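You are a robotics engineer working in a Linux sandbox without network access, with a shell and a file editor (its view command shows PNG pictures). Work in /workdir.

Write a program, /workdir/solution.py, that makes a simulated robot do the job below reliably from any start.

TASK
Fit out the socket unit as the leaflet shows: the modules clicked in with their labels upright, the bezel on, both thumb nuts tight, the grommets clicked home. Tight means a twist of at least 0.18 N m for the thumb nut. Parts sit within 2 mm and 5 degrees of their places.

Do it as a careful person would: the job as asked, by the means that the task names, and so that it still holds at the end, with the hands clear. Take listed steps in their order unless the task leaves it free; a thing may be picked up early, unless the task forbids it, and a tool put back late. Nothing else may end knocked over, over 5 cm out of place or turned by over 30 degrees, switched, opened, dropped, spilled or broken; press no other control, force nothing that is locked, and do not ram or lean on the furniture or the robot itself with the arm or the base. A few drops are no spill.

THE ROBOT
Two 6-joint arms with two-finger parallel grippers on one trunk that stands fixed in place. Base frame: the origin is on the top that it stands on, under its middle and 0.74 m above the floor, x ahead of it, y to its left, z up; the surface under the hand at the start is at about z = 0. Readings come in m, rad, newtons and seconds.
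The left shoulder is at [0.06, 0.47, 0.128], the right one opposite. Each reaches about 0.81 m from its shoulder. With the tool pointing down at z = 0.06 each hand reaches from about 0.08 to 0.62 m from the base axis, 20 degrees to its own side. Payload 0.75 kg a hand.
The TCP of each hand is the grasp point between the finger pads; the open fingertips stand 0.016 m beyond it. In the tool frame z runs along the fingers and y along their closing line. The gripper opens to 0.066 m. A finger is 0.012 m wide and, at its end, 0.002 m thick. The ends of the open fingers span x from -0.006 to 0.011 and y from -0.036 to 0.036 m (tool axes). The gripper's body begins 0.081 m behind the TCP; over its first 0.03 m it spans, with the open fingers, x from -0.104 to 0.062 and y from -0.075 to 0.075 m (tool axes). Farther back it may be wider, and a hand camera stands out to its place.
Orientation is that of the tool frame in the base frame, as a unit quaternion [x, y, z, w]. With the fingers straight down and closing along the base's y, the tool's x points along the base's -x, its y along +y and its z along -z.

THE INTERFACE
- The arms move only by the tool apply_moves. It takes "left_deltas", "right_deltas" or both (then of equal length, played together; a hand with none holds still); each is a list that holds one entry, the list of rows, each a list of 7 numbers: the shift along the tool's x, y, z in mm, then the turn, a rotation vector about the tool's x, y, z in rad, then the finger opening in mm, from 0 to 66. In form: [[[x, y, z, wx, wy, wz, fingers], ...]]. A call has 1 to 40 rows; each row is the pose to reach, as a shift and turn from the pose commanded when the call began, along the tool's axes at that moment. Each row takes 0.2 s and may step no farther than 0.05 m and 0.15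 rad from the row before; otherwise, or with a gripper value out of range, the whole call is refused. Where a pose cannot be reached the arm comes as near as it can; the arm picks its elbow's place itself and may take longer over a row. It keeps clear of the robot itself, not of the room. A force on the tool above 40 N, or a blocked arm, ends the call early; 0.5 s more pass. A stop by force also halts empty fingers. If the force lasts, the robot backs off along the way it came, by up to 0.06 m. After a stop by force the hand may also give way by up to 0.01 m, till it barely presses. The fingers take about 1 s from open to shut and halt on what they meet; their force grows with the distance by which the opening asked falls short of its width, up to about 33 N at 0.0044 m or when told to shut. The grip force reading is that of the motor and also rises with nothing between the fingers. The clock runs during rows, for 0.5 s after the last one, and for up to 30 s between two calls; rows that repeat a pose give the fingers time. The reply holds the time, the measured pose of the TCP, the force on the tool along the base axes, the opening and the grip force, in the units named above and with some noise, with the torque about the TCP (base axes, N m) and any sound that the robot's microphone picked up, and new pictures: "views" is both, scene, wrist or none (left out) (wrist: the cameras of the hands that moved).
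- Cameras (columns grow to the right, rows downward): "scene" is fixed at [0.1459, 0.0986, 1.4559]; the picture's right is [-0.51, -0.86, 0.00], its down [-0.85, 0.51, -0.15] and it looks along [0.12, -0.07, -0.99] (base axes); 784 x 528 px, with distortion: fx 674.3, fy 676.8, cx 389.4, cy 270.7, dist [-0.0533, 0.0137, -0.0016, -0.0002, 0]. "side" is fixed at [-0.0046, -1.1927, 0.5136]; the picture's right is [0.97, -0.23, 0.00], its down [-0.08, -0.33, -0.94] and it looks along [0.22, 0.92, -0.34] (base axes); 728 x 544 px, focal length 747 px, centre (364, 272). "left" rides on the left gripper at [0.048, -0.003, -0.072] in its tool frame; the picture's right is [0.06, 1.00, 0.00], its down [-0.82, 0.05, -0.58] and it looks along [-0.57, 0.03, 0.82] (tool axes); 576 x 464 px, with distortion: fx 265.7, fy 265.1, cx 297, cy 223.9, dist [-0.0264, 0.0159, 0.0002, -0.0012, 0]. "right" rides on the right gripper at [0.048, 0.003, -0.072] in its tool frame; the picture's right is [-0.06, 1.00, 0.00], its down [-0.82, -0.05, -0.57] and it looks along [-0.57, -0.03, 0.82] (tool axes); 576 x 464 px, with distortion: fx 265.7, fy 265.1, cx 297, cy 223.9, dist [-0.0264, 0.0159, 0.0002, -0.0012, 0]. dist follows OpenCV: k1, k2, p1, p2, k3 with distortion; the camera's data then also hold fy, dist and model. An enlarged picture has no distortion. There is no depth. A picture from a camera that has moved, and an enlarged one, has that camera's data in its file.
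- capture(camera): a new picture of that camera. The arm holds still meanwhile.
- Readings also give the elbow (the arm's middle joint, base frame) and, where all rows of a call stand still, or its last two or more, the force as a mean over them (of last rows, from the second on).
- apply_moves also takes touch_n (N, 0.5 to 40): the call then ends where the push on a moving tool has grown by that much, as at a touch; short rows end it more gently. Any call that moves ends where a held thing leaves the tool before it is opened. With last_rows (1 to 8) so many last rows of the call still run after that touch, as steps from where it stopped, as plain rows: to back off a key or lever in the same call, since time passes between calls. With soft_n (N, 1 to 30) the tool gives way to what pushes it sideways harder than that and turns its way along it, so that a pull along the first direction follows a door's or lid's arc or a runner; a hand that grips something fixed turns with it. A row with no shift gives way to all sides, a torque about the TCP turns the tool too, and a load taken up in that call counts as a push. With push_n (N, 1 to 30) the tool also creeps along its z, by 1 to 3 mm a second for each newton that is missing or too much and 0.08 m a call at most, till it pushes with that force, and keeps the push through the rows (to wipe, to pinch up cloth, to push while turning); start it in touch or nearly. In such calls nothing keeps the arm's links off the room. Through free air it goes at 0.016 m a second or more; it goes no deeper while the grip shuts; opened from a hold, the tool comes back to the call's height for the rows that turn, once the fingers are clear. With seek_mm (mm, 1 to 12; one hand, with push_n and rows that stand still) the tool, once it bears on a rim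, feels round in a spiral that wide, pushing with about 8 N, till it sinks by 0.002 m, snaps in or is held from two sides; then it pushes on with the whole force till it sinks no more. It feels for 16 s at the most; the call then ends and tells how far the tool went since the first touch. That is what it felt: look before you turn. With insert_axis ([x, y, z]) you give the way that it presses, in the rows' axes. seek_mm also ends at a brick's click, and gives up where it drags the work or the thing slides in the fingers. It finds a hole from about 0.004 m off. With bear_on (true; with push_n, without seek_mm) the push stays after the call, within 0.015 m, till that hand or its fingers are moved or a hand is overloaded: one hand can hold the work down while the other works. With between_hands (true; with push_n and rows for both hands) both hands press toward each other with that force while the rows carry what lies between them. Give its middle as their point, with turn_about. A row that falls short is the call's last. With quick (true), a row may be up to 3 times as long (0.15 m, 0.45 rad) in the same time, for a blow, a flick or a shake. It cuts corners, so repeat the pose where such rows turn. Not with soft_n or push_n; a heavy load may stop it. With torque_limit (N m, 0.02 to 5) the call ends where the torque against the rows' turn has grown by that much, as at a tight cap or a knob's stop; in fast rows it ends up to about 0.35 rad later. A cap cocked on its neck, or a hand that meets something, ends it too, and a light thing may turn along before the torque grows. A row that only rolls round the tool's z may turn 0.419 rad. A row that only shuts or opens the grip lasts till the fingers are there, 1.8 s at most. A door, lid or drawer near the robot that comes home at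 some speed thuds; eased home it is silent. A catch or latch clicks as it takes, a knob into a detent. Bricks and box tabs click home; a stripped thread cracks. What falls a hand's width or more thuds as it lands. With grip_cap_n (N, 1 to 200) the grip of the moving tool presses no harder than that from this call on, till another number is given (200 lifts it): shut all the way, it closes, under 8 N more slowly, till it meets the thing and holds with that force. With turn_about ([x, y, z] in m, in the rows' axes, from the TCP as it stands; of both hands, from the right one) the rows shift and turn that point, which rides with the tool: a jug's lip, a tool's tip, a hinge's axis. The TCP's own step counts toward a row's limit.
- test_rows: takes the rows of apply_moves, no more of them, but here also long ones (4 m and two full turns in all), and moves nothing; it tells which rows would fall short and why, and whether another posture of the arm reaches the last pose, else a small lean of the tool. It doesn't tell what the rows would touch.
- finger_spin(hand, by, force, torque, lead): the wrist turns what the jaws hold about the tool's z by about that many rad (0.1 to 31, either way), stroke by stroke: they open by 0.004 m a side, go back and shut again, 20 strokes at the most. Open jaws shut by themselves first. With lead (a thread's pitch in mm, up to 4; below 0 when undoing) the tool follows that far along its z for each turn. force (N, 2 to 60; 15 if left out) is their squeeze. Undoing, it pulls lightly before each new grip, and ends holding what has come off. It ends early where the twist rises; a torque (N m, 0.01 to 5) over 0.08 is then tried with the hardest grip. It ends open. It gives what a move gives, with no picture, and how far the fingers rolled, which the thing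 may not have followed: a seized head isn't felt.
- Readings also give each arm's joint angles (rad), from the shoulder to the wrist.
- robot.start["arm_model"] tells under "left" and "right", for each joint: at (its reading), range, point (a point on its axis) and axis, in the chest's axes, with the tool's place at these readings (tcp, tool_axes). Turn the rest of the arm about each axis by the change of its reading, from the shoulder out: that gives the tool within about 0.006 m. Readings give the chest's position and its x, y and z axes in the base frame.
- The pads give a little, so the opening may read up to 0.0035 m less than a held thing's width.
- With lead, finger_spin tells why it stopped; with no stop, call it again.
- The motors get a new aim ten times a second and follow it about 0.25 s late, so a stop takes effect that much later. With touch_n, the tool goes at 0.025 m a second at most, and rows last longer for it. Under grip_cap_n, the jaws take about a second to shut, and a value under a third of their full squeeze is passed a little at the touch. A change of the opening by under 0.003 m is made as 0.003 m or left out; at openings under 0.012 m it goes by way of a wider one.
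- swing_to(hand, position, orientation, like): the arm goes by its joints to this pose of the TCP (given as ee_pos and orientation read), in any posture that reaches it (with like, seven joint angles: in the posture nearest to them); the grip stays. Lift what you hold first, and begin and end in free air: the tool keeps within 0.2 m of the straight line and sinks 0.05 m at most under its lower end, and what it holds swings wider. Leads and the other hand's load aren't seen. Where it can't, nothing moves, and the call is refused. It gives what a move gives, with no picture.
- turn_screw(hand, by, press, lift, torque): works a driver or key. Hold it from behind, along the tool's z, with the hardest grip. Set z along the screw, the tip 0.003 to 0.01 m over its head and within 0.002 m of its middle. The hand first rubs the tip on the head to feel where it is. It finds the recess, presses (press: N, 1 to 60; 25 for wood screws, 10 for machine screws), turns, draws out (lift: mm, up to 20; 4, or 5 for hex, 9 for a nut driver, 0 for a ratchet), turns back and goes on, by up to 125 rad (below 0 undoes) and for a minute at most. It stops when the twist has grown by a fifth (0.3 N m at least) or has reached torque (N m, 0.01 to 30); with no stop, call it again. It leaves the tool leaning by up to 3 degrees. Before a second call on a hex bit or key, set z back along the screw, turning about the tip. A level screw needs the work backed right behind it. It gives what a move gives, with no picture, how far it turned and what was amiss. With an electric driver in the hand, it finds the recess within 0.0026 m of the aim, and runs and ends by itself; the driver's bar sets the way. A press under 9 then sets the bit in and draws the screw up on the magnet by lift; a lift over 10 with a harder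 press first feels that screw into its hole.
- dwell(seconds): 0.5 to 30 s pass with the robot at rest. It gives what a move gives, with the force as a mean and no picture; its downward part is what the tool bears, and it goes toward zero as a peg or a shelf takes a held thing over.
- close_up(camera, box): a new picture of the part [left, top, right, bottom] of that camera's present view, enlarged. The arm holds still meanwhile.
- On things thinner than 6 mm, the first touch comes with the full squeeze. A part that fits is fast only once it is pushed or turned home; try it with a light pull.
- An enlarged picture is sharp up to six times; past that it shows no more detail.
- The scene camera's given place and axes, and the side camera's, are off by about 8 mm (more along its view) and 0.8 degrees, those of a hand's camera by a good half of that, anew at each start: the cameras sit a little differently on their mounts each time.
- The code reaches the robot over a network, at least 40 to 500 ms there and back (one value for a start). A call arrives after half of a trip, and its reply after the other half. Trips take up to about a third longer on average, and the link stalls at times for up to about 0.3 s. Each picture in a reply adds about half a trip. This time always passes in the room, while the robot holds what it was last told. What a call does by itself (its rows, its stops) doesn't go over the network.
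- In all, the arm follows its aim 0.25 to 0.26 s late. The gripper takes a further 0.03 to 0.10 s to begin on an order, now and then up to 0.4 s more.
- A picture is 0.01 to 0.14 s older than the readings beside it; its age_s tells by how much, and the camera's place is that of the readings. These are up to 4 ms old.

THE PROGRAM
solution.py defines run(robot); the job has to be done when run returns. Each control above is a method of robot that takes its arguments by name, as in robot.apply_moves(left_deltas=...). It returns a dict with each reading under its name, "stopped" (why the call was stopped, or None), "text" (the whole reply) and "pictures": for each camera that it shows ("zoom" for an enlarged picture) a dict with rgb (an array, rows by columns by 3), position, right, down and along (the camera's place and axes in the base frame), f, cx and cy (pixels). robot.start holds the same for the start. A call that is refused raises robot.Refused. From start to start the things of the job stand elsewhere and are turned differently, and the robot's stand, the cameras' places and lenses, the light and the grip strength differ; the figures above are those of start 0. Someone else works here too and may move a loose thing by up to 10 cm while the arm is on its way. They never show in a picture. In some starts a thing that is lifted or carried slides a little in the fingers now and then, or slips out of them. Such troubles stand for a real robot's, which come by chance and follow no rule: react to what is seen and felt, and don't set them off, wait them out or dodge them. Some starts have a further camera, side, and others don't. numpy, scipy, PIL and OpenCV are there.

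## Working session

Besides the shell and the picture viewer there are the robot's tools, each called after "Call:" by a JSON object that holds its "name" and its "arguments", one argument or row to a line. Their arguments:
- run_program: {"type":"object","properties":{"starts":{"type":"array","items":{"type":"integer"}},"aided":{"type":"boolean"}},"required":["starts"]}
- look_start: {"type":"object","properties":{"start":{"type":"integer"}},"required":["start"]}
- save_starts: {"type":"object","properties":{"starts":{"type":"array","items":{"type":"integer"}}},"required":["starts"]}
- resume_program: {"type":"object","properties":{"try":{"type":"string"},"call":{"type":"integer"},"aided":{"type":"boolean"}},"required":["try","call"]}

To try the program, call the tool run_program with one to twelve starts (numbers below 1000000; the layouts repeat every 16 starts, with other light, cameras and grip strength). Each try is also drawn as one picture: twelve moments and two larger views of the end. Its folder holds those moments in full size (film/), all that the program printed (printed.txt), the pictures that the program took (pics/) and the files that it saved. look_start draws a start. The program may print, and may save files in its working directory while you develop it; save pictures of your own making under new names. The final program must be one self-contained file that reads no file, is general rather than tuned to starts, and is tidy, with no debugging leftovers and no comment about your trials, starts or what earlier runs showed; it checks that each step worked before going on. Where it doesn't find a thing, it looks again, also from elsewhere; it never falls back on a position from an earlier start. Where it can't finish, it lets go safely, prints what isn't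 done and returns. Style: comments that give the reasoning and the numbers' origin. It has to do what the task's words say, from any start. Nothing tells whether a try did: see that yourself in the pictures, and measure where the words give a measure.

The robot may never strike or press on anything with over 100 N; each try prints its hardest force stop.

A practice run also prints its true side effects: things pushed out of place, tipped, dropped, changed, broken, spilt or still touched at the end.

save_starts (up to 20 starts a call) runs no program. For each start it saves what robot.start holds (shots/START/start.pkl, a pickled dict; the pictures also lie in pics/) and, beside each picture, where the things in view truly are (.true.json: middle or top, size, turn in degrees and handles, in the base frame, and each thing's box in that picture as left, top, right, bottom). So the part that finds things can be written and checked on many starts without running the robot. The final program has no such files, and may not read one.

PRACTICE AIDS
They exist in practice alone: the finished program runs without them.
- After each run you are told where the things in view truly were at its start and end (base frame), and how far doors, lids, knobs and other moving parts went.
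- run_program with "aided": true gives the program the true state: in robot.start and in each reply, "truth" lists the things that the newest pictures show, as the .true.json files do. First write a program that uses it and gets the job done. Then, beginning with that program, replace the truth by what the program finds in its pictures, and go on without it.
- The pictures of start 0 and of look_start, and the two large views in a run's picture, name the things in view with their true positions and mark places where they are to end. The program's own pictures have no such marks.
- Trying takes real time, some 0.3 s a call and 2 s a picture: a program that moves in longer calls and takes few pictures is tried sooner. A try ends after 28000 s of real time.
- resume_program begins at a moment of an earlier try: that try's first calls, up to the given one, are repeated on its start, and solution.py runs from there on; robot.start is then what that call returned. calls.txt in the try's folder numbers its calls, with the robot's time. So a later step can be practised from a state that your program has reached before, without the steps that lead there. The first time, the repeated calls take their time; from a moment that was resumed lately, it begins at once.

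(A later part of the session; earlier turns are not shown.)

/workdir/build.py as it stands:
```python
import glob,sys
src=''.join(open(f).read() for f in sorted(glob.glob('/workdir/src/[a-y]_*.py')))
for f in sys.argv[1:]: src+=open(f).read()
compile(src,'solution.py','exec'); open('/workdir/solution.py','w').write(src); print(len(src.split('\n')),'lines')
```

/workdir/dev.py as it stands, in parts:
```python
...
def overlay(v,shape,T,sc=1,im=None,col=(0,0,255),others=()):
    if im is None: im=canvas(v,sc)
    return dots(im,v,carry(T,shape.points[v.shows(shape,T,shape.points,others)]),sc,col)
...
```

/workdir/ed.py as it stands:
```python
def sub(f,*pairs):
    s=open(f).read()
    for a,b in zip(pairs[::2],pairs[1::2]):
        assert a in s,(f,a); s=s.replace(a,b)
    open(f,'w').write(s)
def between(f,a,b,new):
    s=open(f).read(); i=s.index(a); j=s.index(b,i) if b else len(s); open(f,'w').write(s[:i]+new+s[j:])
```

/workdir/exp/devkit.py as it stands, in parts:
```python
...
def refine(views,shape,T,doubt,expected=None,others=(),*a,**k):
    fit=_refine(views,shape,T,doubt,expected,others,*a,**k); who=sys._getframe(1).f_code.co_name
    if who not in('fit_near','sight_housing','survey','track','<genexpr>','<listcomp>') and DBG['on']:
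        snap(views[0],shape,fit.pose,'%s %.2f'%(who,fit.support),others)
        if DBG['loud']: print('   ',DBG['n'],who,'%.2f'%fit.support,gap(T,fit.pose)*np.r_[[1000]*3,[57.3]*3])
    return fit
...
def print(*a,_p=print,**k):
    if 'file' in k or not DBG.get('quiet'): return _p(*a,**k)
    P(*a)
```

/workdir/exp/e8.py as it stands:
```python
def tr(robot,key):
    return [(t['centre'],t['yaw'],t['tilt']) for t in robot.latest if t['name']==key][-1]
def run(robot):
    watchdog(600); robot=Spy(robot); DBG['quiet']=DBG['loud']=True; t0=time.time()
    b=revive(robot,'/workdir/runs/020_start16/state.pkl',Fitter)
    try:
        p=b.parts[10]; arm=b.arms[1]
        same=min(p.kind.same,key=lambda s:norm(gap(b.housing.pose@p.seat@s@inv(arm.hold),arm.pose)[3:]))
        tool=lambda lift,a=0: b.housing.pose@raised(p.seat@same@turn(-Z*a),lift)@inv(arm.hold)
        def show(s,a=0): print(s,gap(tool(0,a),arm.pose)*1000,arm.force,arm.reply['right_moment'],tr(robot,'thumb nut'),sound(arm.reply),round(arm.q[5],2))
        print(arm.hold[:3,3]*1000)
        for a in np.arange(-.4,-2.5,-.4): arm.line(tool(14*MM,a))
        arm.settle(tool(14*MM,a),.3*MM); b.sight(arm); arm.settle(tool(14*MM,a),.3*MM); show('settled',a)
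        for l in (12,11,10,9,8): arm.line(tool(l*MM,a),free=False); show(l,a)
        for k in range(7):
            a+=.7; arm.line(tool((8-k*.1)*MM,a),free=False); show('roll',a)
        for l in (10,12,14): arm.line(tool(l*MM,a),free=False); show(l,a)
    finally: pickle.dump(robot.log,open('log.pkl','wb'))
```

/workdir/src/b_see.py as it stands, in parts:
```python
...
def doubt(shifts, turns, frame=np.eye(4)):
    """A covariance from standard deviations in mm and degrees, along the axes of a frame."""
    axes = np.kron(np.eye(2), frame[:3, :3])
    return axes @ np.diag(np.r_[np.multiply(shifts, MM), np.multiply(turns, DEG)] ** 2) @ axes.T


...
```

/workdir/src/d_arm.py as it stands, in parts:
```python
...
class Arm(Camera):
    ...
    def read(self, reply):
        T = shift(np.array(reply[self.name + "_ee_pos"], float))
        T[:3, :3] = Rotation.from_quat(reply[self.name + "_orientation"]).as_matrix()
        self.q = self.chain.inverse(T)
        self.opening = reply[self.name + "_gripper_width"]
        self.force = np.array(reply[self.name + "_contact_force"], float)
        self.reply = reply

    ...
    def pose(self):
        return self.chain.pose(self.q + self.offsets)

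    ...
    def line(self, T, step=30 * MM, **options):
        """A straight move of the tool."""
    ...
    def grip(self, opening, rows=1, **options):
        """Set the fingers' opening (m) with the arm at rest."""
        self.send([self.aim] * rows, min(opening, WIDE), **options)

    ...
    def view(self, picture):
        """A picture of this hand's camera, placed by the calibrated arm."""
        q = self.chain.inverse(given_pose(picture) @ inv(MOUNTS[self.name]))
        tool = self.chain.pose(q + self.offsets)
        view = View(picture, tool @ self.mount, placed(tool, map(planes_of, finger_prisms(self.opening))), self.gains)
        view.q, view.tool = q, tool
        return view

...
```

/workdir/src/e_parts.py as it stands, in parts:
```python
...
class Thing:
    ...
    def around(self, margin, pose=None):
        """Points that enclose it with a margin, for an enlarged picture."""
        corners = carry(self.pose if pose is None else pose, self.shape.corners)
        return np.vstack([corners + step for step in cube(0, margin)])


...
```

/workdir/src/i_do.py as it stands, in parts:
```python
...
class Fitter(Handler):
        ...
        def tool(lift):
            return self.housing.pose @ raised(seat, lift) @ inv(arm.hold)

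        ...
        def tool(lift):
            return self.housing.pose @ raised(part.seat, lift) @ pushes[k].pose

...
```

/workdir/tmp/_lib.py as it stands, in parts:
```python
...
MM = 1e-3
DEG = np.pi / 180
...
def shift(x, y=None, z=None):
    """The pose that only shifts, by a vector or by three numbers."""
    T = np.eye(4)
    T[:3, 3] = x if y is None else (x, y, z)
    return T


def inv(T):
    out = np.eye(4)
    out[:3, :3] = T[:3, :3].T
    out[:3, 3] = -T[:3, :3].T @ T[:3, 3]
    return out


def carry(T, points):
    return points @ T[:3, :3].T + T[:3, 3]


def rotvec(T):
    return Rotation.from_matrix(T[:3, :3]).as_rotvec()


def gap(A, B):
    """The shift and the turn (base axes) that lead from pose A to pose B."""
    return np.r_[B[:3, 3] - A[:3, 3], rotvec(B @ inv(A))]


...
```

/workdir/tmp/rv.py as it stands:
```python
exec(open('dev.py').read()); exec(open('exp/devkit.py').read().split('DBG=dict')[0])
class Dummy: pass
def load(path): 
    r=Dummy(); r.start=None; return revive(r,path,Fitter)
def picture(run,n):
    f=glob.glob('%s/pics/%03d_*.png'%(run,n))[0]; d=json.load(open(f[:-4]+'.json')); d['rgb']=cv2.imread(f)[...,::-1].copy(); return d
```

```bash
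cd /workdir && cut -c1-200 runs/021_start16/out.txt
```

```text
[0.44 0.14 4.83]
    1 inspect 0.73 [-0.02  0.07  0.02  0.43  0.99 -0.01]
    2 sight 0.70 [ 0.69 -0.54  0.47  0.47 -0.14  0.2 ]
settled [ 0.11  0.64 13.33  1.42 12.92  0.79] [ 1.8  3.3 -1.3] [-0.18, 0.18, -0.01] ([0.303, -0.087, 0.076], -14.0, 0)  -2.23
12 [ 0.09  0.85 11.61  3.34  2.7  -1.83] [ 7.  11.7 -1.4] [-0.19, 0.18, -0.02] ([0.303, -0.086, 0.074], -14.0, 1)  -2.22
11 [-0.71 -0.04 10.61  3.26  2.62 -2.04] [ 6.9 10.6 -0.5] [-0.18, 0.19, -0.03] ([0.302, -0.087, 0.073], -14.0, 1)  -2.22
10 [-0.2  -0.07 10.39  1.28  0.51 -2.12] [-4.5 -7.6 -2.1] [0.22, -0.09, 0.01] ([0.303, -0.087, 0.073], -15.0, 1)  -2.22
9 [ 0.23  0.42  9.46  3.3  -1.47 -2.28] [2.  2.9 3.5] [-0.19, 0.2, -0.01] ([0.303, -0.087, 0.072], -15.0, 1)  -2.22
8 [ 0.12  0.01  8.76  1.26 -1.59 -2.38] [2.8 4.1 7.2] [-0.29, 0.22, -0.05] ([0.303, -0.087, 0.071], -14.0, 1)  -2.21
roll [-0.13 -1.28  7.98  2.77 -5.43 -2.42] [-5.1 -9.9 -1.8] [0.19, -0.19, 0.09] ([0.303, -0.088, 0.071], -55.0, 1)  -1.51
roll [-0.22 -2.21  7.83 -0.79  0.55  1.73] [ -6.6 -11.8  -0.9] [0.18, -0.16, 0.06] ([0.304, -0.088, 0.071], -94.0, 0)  -0.83
roll [-0.89 -1.92  8.18 -4.45  8.4   1.  ] [-6.6 -9.2  0.4] [-0.09, -0.06, 0.02] ([0.304, -0.088, 0.071], -135.0, 0)  -0.13
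roll [-1.67 -1.5   7.59 -3.68  9.13  1.48] [3.9 5.8 1. ] [-0.37, 0.09, 0.01] ([0.304, -0.088, 0.07], -175.0, 1)  0.56
roll [-1.69 -0.92  7.59 -3.26  5.29 -0.03] [ 2.7  5.1 -0.2] [-0.25, 0.22, 0.0] ([0.304, -0.088, 0.07], 145.0, 0)  1.26
roll [-1.49 -0.26  6.77 -1.74  1.99  1.29] [5.  7.9 0.1] [-0.25, 0.16, -0.01] ([0.304, -0.088, 0.07], 105.0, 1)  1.97
roll [-0.73  0.53  7.02  1.27  4.37  3.11] [ 1.7  4.6 -2.9] [-0.24, 0.15, 0.02] ([0.303, -0.088, 0.07], 65.0, 1)  2.67
10 [-0.24 -0.44  8.06 -3.7  -2.55 -2.76] [ 0.6  0.7 -6.4] [0.18, -0.12, 0.02] ([0.304, -0.089, 0.071], 65.0, 1)  2.68
12 [-0.45  0.17  9.77 -2.13 -1.12 -2.48] [ 0.4  0.1 -6.6] [0.19, -0.22, 0.05] ([0.304, -0.088, 0.072], 65.0, 1)  2.68
14 [-0.88 -0.32 11.98 -2.09 -1.05 -2.26] [-0.5  1.7 -6.2] [0.22, -0.21, 0.03] ([0.303, -0.089, 0.074], 65.0, 1)  2.68
```

```bash
cd /workdir && python - <<'E'
exec(open('ed.py').read())
between('exp/e8.py',"        for l in (12,11","    finally","""        for l in (11,9,8,7,6,5,4): arm.line(tool(l*MM,a),free=False); show(l,a)
        for k in range(7):
            a+=.7; arm.line(tool((4-k*.1)*MM,a),free=False); show('roll',a)
        for l in (7,9,11,13): arm.line(tool(l*MM,a),free=False); show(l,a)
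        print(robot.latest[:1])
""")
sub('exp/e8.py',"gap(tool(0,a),arm.pose)*1000","gap(tool(0,a),arm.pose)[:3]*1000")
E
python build.py exp/devkit.py exp/e8.py
```

```text
1877 lines
```

Call:
{"name": "resume_program", "arguments": {
  "try": "020_start16",
  "call": 833,
  "aided": true
}}

```text
start 16: the program ran to its end; ended at 1471 s after 32 calls; force stops 0; side effects: unit nut is still touched; picture: runs/022_start16/film.png
truly, at the start (base frame, m): socket unit housing middle [0.206, -0.048, 0.033], turned 140.0 degrees; bezel middle [0.458, 0.002, 0.019], turned -80.0 degrees; mains socket module middle [0.275, 0.257, 0.02], turned -133.0 degrees; mains socket module middle [0.38, 0.399, 0.02], turned -103.0 degrees; switch module middle [0.354, 0.246, 0.02], turned 59.0 degrees; charging module middle [0.387, -0.336, 0.011], turned -89.0 degrees; laptop module middle [0.476, -0.189, 0.011], turned 85.0 degrees; video module middle [0.458, 0.206, 0.011], turned -99.0 degrees; network module middle [0.241, -0.355, 0.011], turned 166.0 degrees; network module middle [0.248, -0.265, 0.011], turned -1.0 degrees; audio module middle [0.463, -0.319, 0.011], turned -67.0 degrees; thumb nut middle [0.127, -0.274, 0.007], turned 79.0 degrees; cable grommet middle [0.527, 0.295, 0.014], turned -19.0 degrees; thumb nut middle [0.42, -0.388, 0.007], turned 173.0 degrees; cable grommet middle [0.294, 0.121, 0.014], turned 79.0 degrees; bezel rest middle [0.458, 0.002, 0.007], turned -80.0 degrees
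truly, at the end (base frame, m): socket unit housing middle [0.206, -0.048, 0.033], turned 140.0 degrees; bezel middle [0.207, -0.049, 0.05], turned 141.0 degrees; mains socket module middle [0.227, -0.096, 0.035], turned 140.0 degrees; mains socket module middle [0.191, -0.066, 0.035], turned 140.0 degrees; switch module middle [0.156, -0.037, 0.035], turned 140.0 degrees; charging module middle [0.266, -0.067, 0.035], turned -40.0 degrees; laptop module middle [0.248, -0.052, 0.035], turned -40.0 degrees; video module middle [0.23, -0.038, 0.035], turned -40.0 degrees; network module middle [0.212, -0.023, 0.035], turned -40.0 degrees; network module middle [0.195, -0.008, 0.035], turned -40.0 degrees; audio module middle [0.177, 0.006, 0.035], turned -40.0 degrees; thumb nut middle [0.127, -0.274, 0.007], turned 79.0 degrees; cable grommet middle [0.527, 0.295, 0.014], turned -19.0 degrees; thumb nut middle [0.304, -0.088, 0.073], turned 65.0 degrees; cable grommet middle [0.294, 0.121, 0.014], turned 79.0 degrees; bezel rest middle [0.458, 0.002, 0.007], turned -80.0 degrees
```

```bash
cd /workdir && cut -c1-200 runs/022_start16/out.txt
```

```text
[0.44 0.14 4.83]
    1 inspect 0.76 [-1.88 -0.19  0.28  0.39  1.02 -0.05]
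    2 sight 0.70 [ 0.88 -0.38  0.28  0.46 -0.13  0.2 ]
settled [-0.72  0.44 14.88] [4.9 8.5 0.1] [-0.07, 0.09, -0.03] ([0.304, -0.086, 0.077], -14.0, 0)  -2.22
11 [-0.05 -0.72 10.37] [1.2 3.3 3. ] [-0.17, 0.17, -0.06] ([0.305, -0.087, 0.073], -14.0, 1)  -2.22
9 [ 0.13 -0.59  9.82] [-5.8 -9.3 -1. ] [0.24, -0.06, 0.0] ([0.305, -0.087, 0.072], -14.0, 1)  -2.22
8 [ 0.27 -0.22  9.77] [ 3.   5.7 10. ] [-0.27, 0.34, -0.03] ([0.305, -0.087, 0.072], -14.0, 1)  -2.22
7 [ 0.38 -0.24  9.75] [-2.5 -2.5  6.2] [-0.19, 0.22, -0.03] ([0.305, -0.087, 0.072], -14.0, 1)  -2.22
6 [0.51 0.04 9.59] [ 1.5  2.7 13.1] [-0.3, 0.32, -0.06] ([0.305, -0.087, 0.072], -14.0, 1)  -2.22
5 [0.6  0.05 9.62] [-5.6 -9.1  4.1] [0.15, -0.07, 0.0] ([0.305, -0.087, 0.072], -14.0, 1)  -2.22
4 [1.13 0.64 9.38] [ 1.9  2.4 14.2] [-0.31, 0.32, -0.01] ([0.306, -0.086, 0.072], -14.0, 1)  -2.22
roll [2.61 0.05 9.38] [-2.6 -6.   5.6] [-0.09, -0.07, 0.05] ([0.307, -0.087, 0.072], -54.0, 1)  -1.53
roll [ 3.94 -1.29  9.29] [ 2.7  3.7 10.6] [-0.07, 0.08, 0.01] ([0.309, -0.089, 0.072], -94.0, 3)  -0.83
roll [ 4.95 -2.32  9.54] [ 5.4  4.3 13.6] [-0.24, 0.16, 0.03] ([0.309, -0.09, 0.072], -134.0, 3)  -0.13
roll [ 5.35 -2.1   9.62] [ 3.2  1.2 14.6] [-0.36, 0.18, 0.06] ([0.31, -0.089, 0.072], -175.0, 4)  0.57
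roll [ 5.3  -1.84  9.58] [ 2.   0.6 16.2] [-0.39, 0.22, 0.11] ([0.31, -0.089, 0.072], 145.0, 3)  1.26
roll [ 5.09 -1.8   9.92] [ 1.  -0.1 13.5] [-0.36, 0.19, 0.02] ([0.31, -0.088, 0.072], 105.0, 3)  1.96
roll [ 4.63 -1.22  9.46] [-2.4 -6.5  7.8] [-0.21, 0.17, 0.03] ([0.309, -0.088, 0.072], 65.0, 2)  2.67
7 [ 4.53 -1.12  9.46] [-1.2 -4.5  3.2] [0.19, -0.14, 0.04] ([0.309, -0.088, 0.072], 65.0, 2)  2.68
9 [ 1.63 -0.69  9.53] [-2.4 -5.6 -1.2] [0.23, -0.19, 0.08] ([0.306, -0.087, 0.072], 65.0, 2)  2.68
11 [-0.5  -1.25  9.41] [-5.  -7.7 -2.3] [0.22, -0.22, 0.0] ([0.304, -0.088, 0.072], 65.0, 2)  2.68
13 [-0.63 -1.34 10.24] [-5.  -7.3 -3. ] [0.19, -0.2, 0.03] ([0.304, -0.088, 0.073], 65.0, 2)  2.68
[{'name': 'socket unit housing', 'centre': [0.206, -0.048, 0.033], 'size': [0.25, 0.124, 0.065], 'yaw': 140.0, 'tilt': 0, 'foot_top_z': [0.0, 0.065]}]
```

```bash
cd /workdir && cat > tmp/t4.py <<'E'
exec(open('tmp/rv.py').read())
b=load('runs/020_start16/state.pkl'); arm=b.arms[1]; p=b.parts[10]; arm.opening=.0262
ims=[]
for run in('021','022'):
    f=sorted(glob.glob('runs/%s_start16/pics/*zoom.png'%run))[-1]; v=arm.view(picture('runs/%s_start16'%run,int(os.path.basename(f)[:3])))
    T=v.tool@arm.hold; w=v.around(carry(T,p.shape.middle),.018,1e9); sc=500/w.rgb.shape[0]
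    for dy in(0,-.0015,.0015):
        fit=refine([v],p.shape,v.tool@shift(0,dy,0)@arm.hold,doubt([3,1.5,3],[.7,5,.7],v.tool),None,(),np.array([.5,.3,.2,.2])*MM); print(run,dy,round(fit.support,2),(inv(v.tool)@fit.pose)[:3,3]*1000,rotvec(inv(v.tool)@fit.pose@inv(arm.hold))/DEG)
    fit=refine([v],p.shape,T,doubt([3,1.5,3],[.7,5,.7],v.tool),None,(),np.geomspace(2,.2,5)*MM); print(run,'wide',round(fit.support,2),(inv(v.tool)@fit.pose)[:3,3]*1000,rotvec(inv(v.tool)@fit.pose@inv(arm.hold))/DEG)
    im=overlay(w,p.shape,T,sc); ims.append(cv2.resize(overlay(w,p.shape,fit.pose,sc,im,(0,255,0)),(500,500))); print(w.rgb.shape)
cv2.imwrite('tmp/o.png',np.hstack(ims))
L=pickle.load(open('runs/022_start16/log.pkl','rb')); q0=None
for n,k,r,dt in L[5:21]:
    if n=='apply_moves': arm.read(r); print((arm.q-q0)*1000 if q0 is not None else '',np.array(k['right_deltas'][0][-1][:3])); q0=arm.q
    else: print(n)
E
timeout 100 python tmp/t4.py
```

```text
021 0 0.73 [0.43 0.07 4.81] [ 0.55 -0.92  0.  ]
021 -0.0015 0.73 [0.43 0.07 4.81] [ 0.55 -0.93  0.  ]
021 0.0015 0.73 [0.43 0.07 4.81] [ 0.55 -0.92  0.  ]
021 wide 0.73 [0.43 0.07 4.81] [ 0.55 -0.92  0.  ]
(163, 163, 3)
022 0 0.55 [-0.54 -0.17  4.69] [-0.46 -7.44 -0.05]
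022 -0.0015 0.57 [-0.48 -0.14  4.58] [-0.43 -7.34 -0.05]
022 0.0015 0.56 [-0.56  0.23  4.63] [ 0.93 -7.3   0.11]
022 wide 0.76 [-1.45  0.09  4.57] [ 0.51 -1.04  0.  ]
(164, 164, 3)
 [-2.18  0.83 -9.24]
[  -3.08   -0.28   -2.27    3.82    7.5  -405.64] [1.97 0.86 8.97]
close_up
[  2.25   0.89  -2.75 -19.76  -2.88  11.05] [ 0.49  0.33 -7.4 ]
[ 0.57 -1.48  2.36  1.38 -2.79 -9.78] [ 0.97 -0.1   3.21]
[-1.26 -0.61  0.83 -3.58 -2.43  2.05] [ 0.17  0.15 -0.03]
[ 0.72  0.95 -1.1   7.72  0.15 -1.96] [-0.69  0.56 -0.02]
[-0.37 -0.33  0.52 -0.09 -0.11  3.66] [0.14 0.19 0.11]
[ 0.64  0.25 -0.06 -1.16  1.46 -0.99] [0.23 0.49 0.01]
[  0.    -0.95  17.48  -6.38 -22.62   1.38] [-1.37  0.86 11.6 ]
[-1.22  3.67 -3.96  2.51  4.08 -2.26] [ 1.31 -2.29 -2.07]
[ 0.73 -2.15  3.67 -1.38 -6.96  3.48] [-2.71  1.42  4.97]
[ 0.54 -0.52  0.93 -1.86 -1.48  1.28] [ 2.14 -1.16 -0.96]
[ 0.6  -2.32  4.32 -1.36 -7.49  1.39] [-1.66  1.78  3.  ]
[-0.42  1.86 -3.11  0.7   3.98 -0.84] [ 2.77 -1.22 -2.96]
[-1.06 -1.1   2.66  1.77 -7.73 -1.44] [-2.95  1.26  4.94]
```

View /workdir/tmp/o.png

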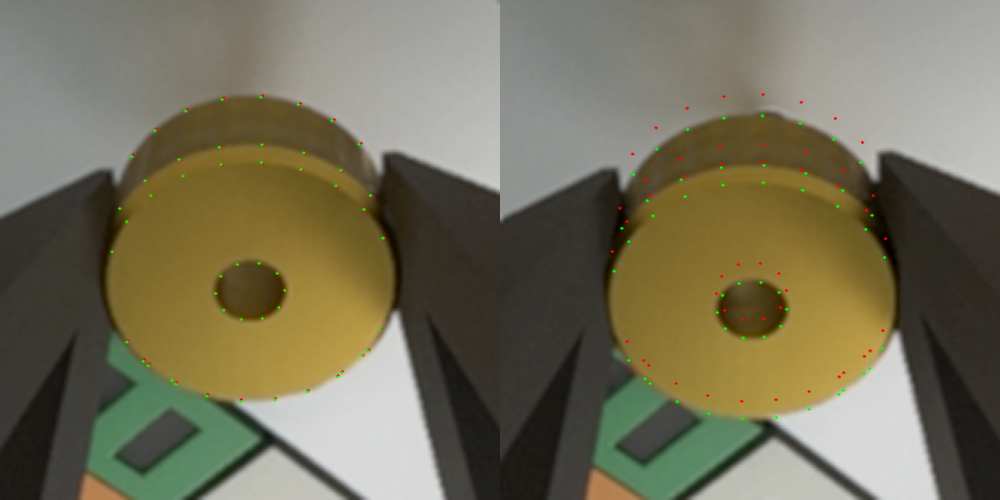

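```bash
cd /workdir && cat > tmp/t5.py <<'E'
exec(open('tmp/rv.py').read())
b=load('runs/020_start16/state.pkl'); arm=b.arms[1]; p=b.parts[10]
for run in('021','022'):
  L=pickle.load(open('runs/%s_start16/log.pkl'%run,'rb'))
  for i,(n,k,r,dt) in enumerate(L[:19]):
    if n=='apply_moves' or n=='dwell': arm.read(r)
    t=[t for t in r.get('truth',[]) if t['name']=='thumb nut' and t['centre'][2]>.03]
    if t: print(run,i,n[:5],r.get('t'),carry(inv(arm.pose),np.array(t[0]['centre']))*1000,np.array(t[0]['centre'])*1000-(arm.pose@arm.hold)[:3,3]*1000,arm.opening)
E
timeout 100 python tmp/t5.py
```

```text
021 0 dwell 1427.0 [-1.87 -3.01 12.15] [ 4.02 -0.28 -7.25] 0.0262
021 1 apply 1428.8 [-0.5  -3.37 11.45] [ 3.74 -0.12 -6.57] 0.0262
021 2 apply 1430.5 [ 0.87 -3.84 11.58] [ 4.09 -0.06 -6.7 ] 0.0262
021 3 apply 1432.2 [ 2.19 -3.82 11.42] [ 4.36  0.38 -6.57] 0.0262
021 4 apply 1433.8 [ 3.44 -2.29 11.62] [ 3.9   0.02 -6.77] 0.0262
021 5 apply 1435.5 [ 4.98 -1.2  11.29] [ 4.72  0.05 -6.48] 0.0262
021 6 apply 1437.2 [ 4.54  0.3  11.29] [ 4.07  0.37 -6.47] 0.0262
021 7 apply 1438.1 [ 4.86  0.61 11.37] [ 4.45  0.08 -6.54] 0.0262
021 8 close None [ 4.99 -0.38 11.37] [ 4.45  1.08 -6.54] 0.0262
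021 9 apply 1439.5 [ 4.87  0.56 11.57] [ 4.45  0.17 -6.74] 0.0262
021 10 apply 1440.4 [ 2.58  0.61 11.63] [ 2.22 -0.23 -6.79] 0.025
021 11 apply 1441.3 [ 2.52  0.13 11.62] [ 2.11  0.25 -6.78] 0.025
021 12 apply 1442.2 [ 2.56  0.45 11.76] [ 2.16 -0.08 -6.93] 0.025
021 13 apply 1443.1 [ 2.99 -0.25 11.88] [ 2.47  0.7  -7.05] 0.025
021 14 apply 1444.0 [ 3.09  0.57 11.64] [ 2.71 -0.09 -6.8 ] 0.025
021 15 apply 1444.9 [ 3.09 -0.21 11.94] [ 2.68  0.69 -7.08] 0.025
021 16 apply 1445.8 [ 2.88 -0.13 11.94] [ 2.48  0.58 -7.07] 0.025
021 17 apply 1446.9 [ 3.35 -0.12 11.73] [ 2.97  0.62 -6.86] 0.025
021 18 apply 1447.8 [ 2.84  0.33 11.8 ] [ 2.53  0.13 -6.93] 0.025
022 0 dwell 1427.0 [-1.87 -3.01 12.15] [ 4.02 -0.28 -7.25] 0.0262
022 1 apply 1428.9 [-0.63 -3.12 12.24] [ 3.54  0.08 -7.36] 0.0262
022 2 apply 1430.7 [ 1.11 -4.09 11.92] [ 4.33 -0.28 -7.06] 0.0262
022 3 apply 1432.4 [ 2.32 -3.79 12.1 ] [ 4.42  0.21 -7.23] 0.0262
022 4 apply 1434.1 [ 3.66 -2.31 11.67] [ 4.04 -0.05 -6.84] 0.0262
022 5 apply 1435.8 [ 5.2  -1.24 11.76] [ 4.97  0.06 -6.92] 0.0262
022 6 apply 1437.5 [ 2.24  0.42 11.51] [ 1.79 -0.06 -6.69] 0.025
022 7 close None [ 2.24  0.42 11.51] [ 1.79 -0.06 -6.69] 0.025
022 8 apply 1439.1 [ 3.02  0.15 11.97] [ 2.66  0.26 -7.11] 0.025
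022 9 apply 1440.1 [ 2.48  0.35 11.96] [ 2.15  0.03 -7.1 ] 0.025
022 10 apply 1441.0 [ 3.28  0.02 12.03] [ 2.93  0.47 -7.16] 0.025
022 11 apply 1442.0 [ 2.72  0.15 11.87] [ 2.34  0.29 -7.01] 0.025
022 12 apply 1443.0 [ 2.65 -0.08 11.87] [ 2.25  0.49 -7.01] 0.025
022 13 apply 1443.8 [ 2.88 -0.27 11.77] [ 2.45  0.71 -6.92] 0.025
022 14 apply 1444.7 [ 3.15 -0.36 11.3 ] [ 2.75  0.85 -6.41] 0.025
022 15 apply 1445.6 [ 2.99 -0.28 11.73] [ 2.59  0.74 -6.86] 0.025
022 16 apply 1446.5 [ 2.75  0.1  11.69] [ 2.43  0.34 -6.81] 0.025
022 17 apply 1447.4 [ 2.63  0.07 11.67] [ 2.31  0.36 -6.79] 0.025
022 18 apply 1448.3 [ 2.41  0.36 11.51] [ 2.15  0.07 -6.63] 0.025
```

```bash
cd /workdir && python - <<'E'
exec(open('ed.py').read())
between('exp/e8.py',"        for l in (11,9","    finally","""        arm.line(tool(12*MM,a),free=False); show(12,a)
        axis=(-arm.chain.pose(arm.aim)[2,:3]).tolist()
        arm.grip(0,rows=2,push_n=6,seek_mm=4,insert_axis=axis); show('seek',a); print(arm.reply['t'])
        for by in (2,5,31,31,31):
            r=robot.finger_spin(hand=arm.name,by=by,force=15,torque=.3,lead=1); arm.read(r); show(('spin',by,r['t'],arm.opening),a)
            if r['stopped']: break
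        print(robot.latest[:1])
""")
E
python build.py exp/devkit.py exp/e8.py
```

```text
1879 lines
```

Call:
{"name": "resume_program", "arguments": {
  "try": "020_start16",
  "call": 833,
  "aided": true
}}

```text
start 16: the program crashed; ended at 1458 s after 22 calls; force stops 0; side effects: unit nut is still touched; picture: runs/023_start16/film.png
truly, at the start (base frame, m): socket unit housing middle [0.206, -0.048, 0.033], turned 140.0 degrees; bezel middle [0.458, 0.002, 0.019], turned -80.0 degrees; mains socket module middle [0.275, 0.257, 0.02], turned -133.0 degrees; mains socket module middle [0.38, 0.399, 0.02], turned -103.0 degrees; switch module middle [0.354, 0.246, 0.02], turned 59.0 degrees; charging module middle [0.387, -0.336, 0.011], turned -89.0 degrees; laptop module middle [0.476, -0.189, 0.011], turned 85.0 degrees; video module middle [0.458, 0.206, 0.011], turned -99.0 degrees; network module middle [0.241, -0.355, 0.011], turned 166.0 degrees; network module middle [0.248, -0.265, 0.011], turned -1.0 degrees; audio module middle [0.463, -0.319, 0.011], turned -67.0 degrees; thumb nut middle [0.127, -0.274, 0.007], turned 79.0 degrees; cable grommet middle [0.527, 0.295, 0.014], turned -19.0 degrees; thumb nut middle [0.42, -0.388, 0.007], turned 173.0 degrees; cable grommet middle [0.294, 0.121, 0.014], turned 79.0 degrees; bezel rest middle [0.458, 0.002, 0.007], turned -80.0 degrees
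truly, at the end (base frame, m): socket unit housing middle [0.206, -0.049, 0.033], turned 140.0 degrees; bezel middle [0.207, -0.049, 0.05], turned 140.0 degrees; mains socket module middle [0.226, -0.096, 0.035], turned 140.0 degrees; mains socket module middle [0.191, -0.067, 0.035], turned 140.0 degrees; switch module middle [0.156, -0.037, 0.035], turned 140.0 degrees; charging module middle [0.265, -0.068, 0.035], turned -40.0 degrees; laptop module middle [0.248, -0.053, 0.035], turned -40.0 degrees; video module middle [0.23, -0.038, 0.035], turned -40.0 degrees; network module middle [0.212, -0.023, 0.035], turned -40.0 degrees; network module middle [0.195, -0.009, 0.035], turned -40.0 degrees; audio module middle [0.177, 0.006, 0.035], turned -40.0 degrees; thumb nut middle [0.127, -0.274, 0.007], turned 79.0 degrees; cable grommet middle [0.527, 0.295, 0.014], turned -19.0 degrees; thumb nut middle [0.303, -0.089, 0.067], turned -14.0 degrees; cable grommet middle [0.294, 0.121, 0.014], turned 79.0 degrees; bezel rest middle [0.458, 0.002, 0.007], turned -80.0 degrees
Traceback (most recent call last):
  File "solution.py", line 1873, in run
    arm.grip(0,rows=2,push_n=6,seek_mm=4,insert_axis=axis); show('seek',a); print(arm.reply['t'])
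    ~~~~~~~~^^^^^^^^^^^^^^^^^^^^^^^^^^^^^^^^^^^^^^^^^^^^^^
  File "solution.py", line 761, in grip
    self.send([self.aim] * rows, min(opening, WIDE), **options)
    ~~~~~~~~~^^^^^^^^^^^^^^^^^^^^^^^^^^^^^^^^^^^^^^^^^^^^^^^^^^
  File "solution.py", line 671, in send
    self.check()
    ~~~~~~~~~~^^
  File "solution.py", line 677, in check
    raise Mishap(f"the {self.name} arm was stopped: {self.reply['stopped']}")
<run_path>.Mishap: the right arm was stopped: stopped in row 2 (right hand): it sank and bears again, or is held from two sides; the commanded pose is now the measured one
```

```bash
cd /workdir && cut -c1-500 runs/023_start16/out.txt
```

```text
[0.44 0.14 4.83]
    1 inspect 0.75 [-1.92 -0.18  0.19  0.53  1.2  -0.01]
    2 sight 0.70 [ 0.76 -0.37  0.34  0.44 -0.14  0.19]
settled [ 0.07 -1.48 14.63] [ 1.4  1.3 -3.5] [0.28, -0.05, -0.01] ([0.305, -0.088, 0.077], -14.0, 1)  -2.21
12 [ 0.03 -0.29 13.29] [1.1 2.2 3.4] [-0.24, 0.03, -0.03] ([0.305, -0.087, 0.076], -14.0, 1)  -2.22
```

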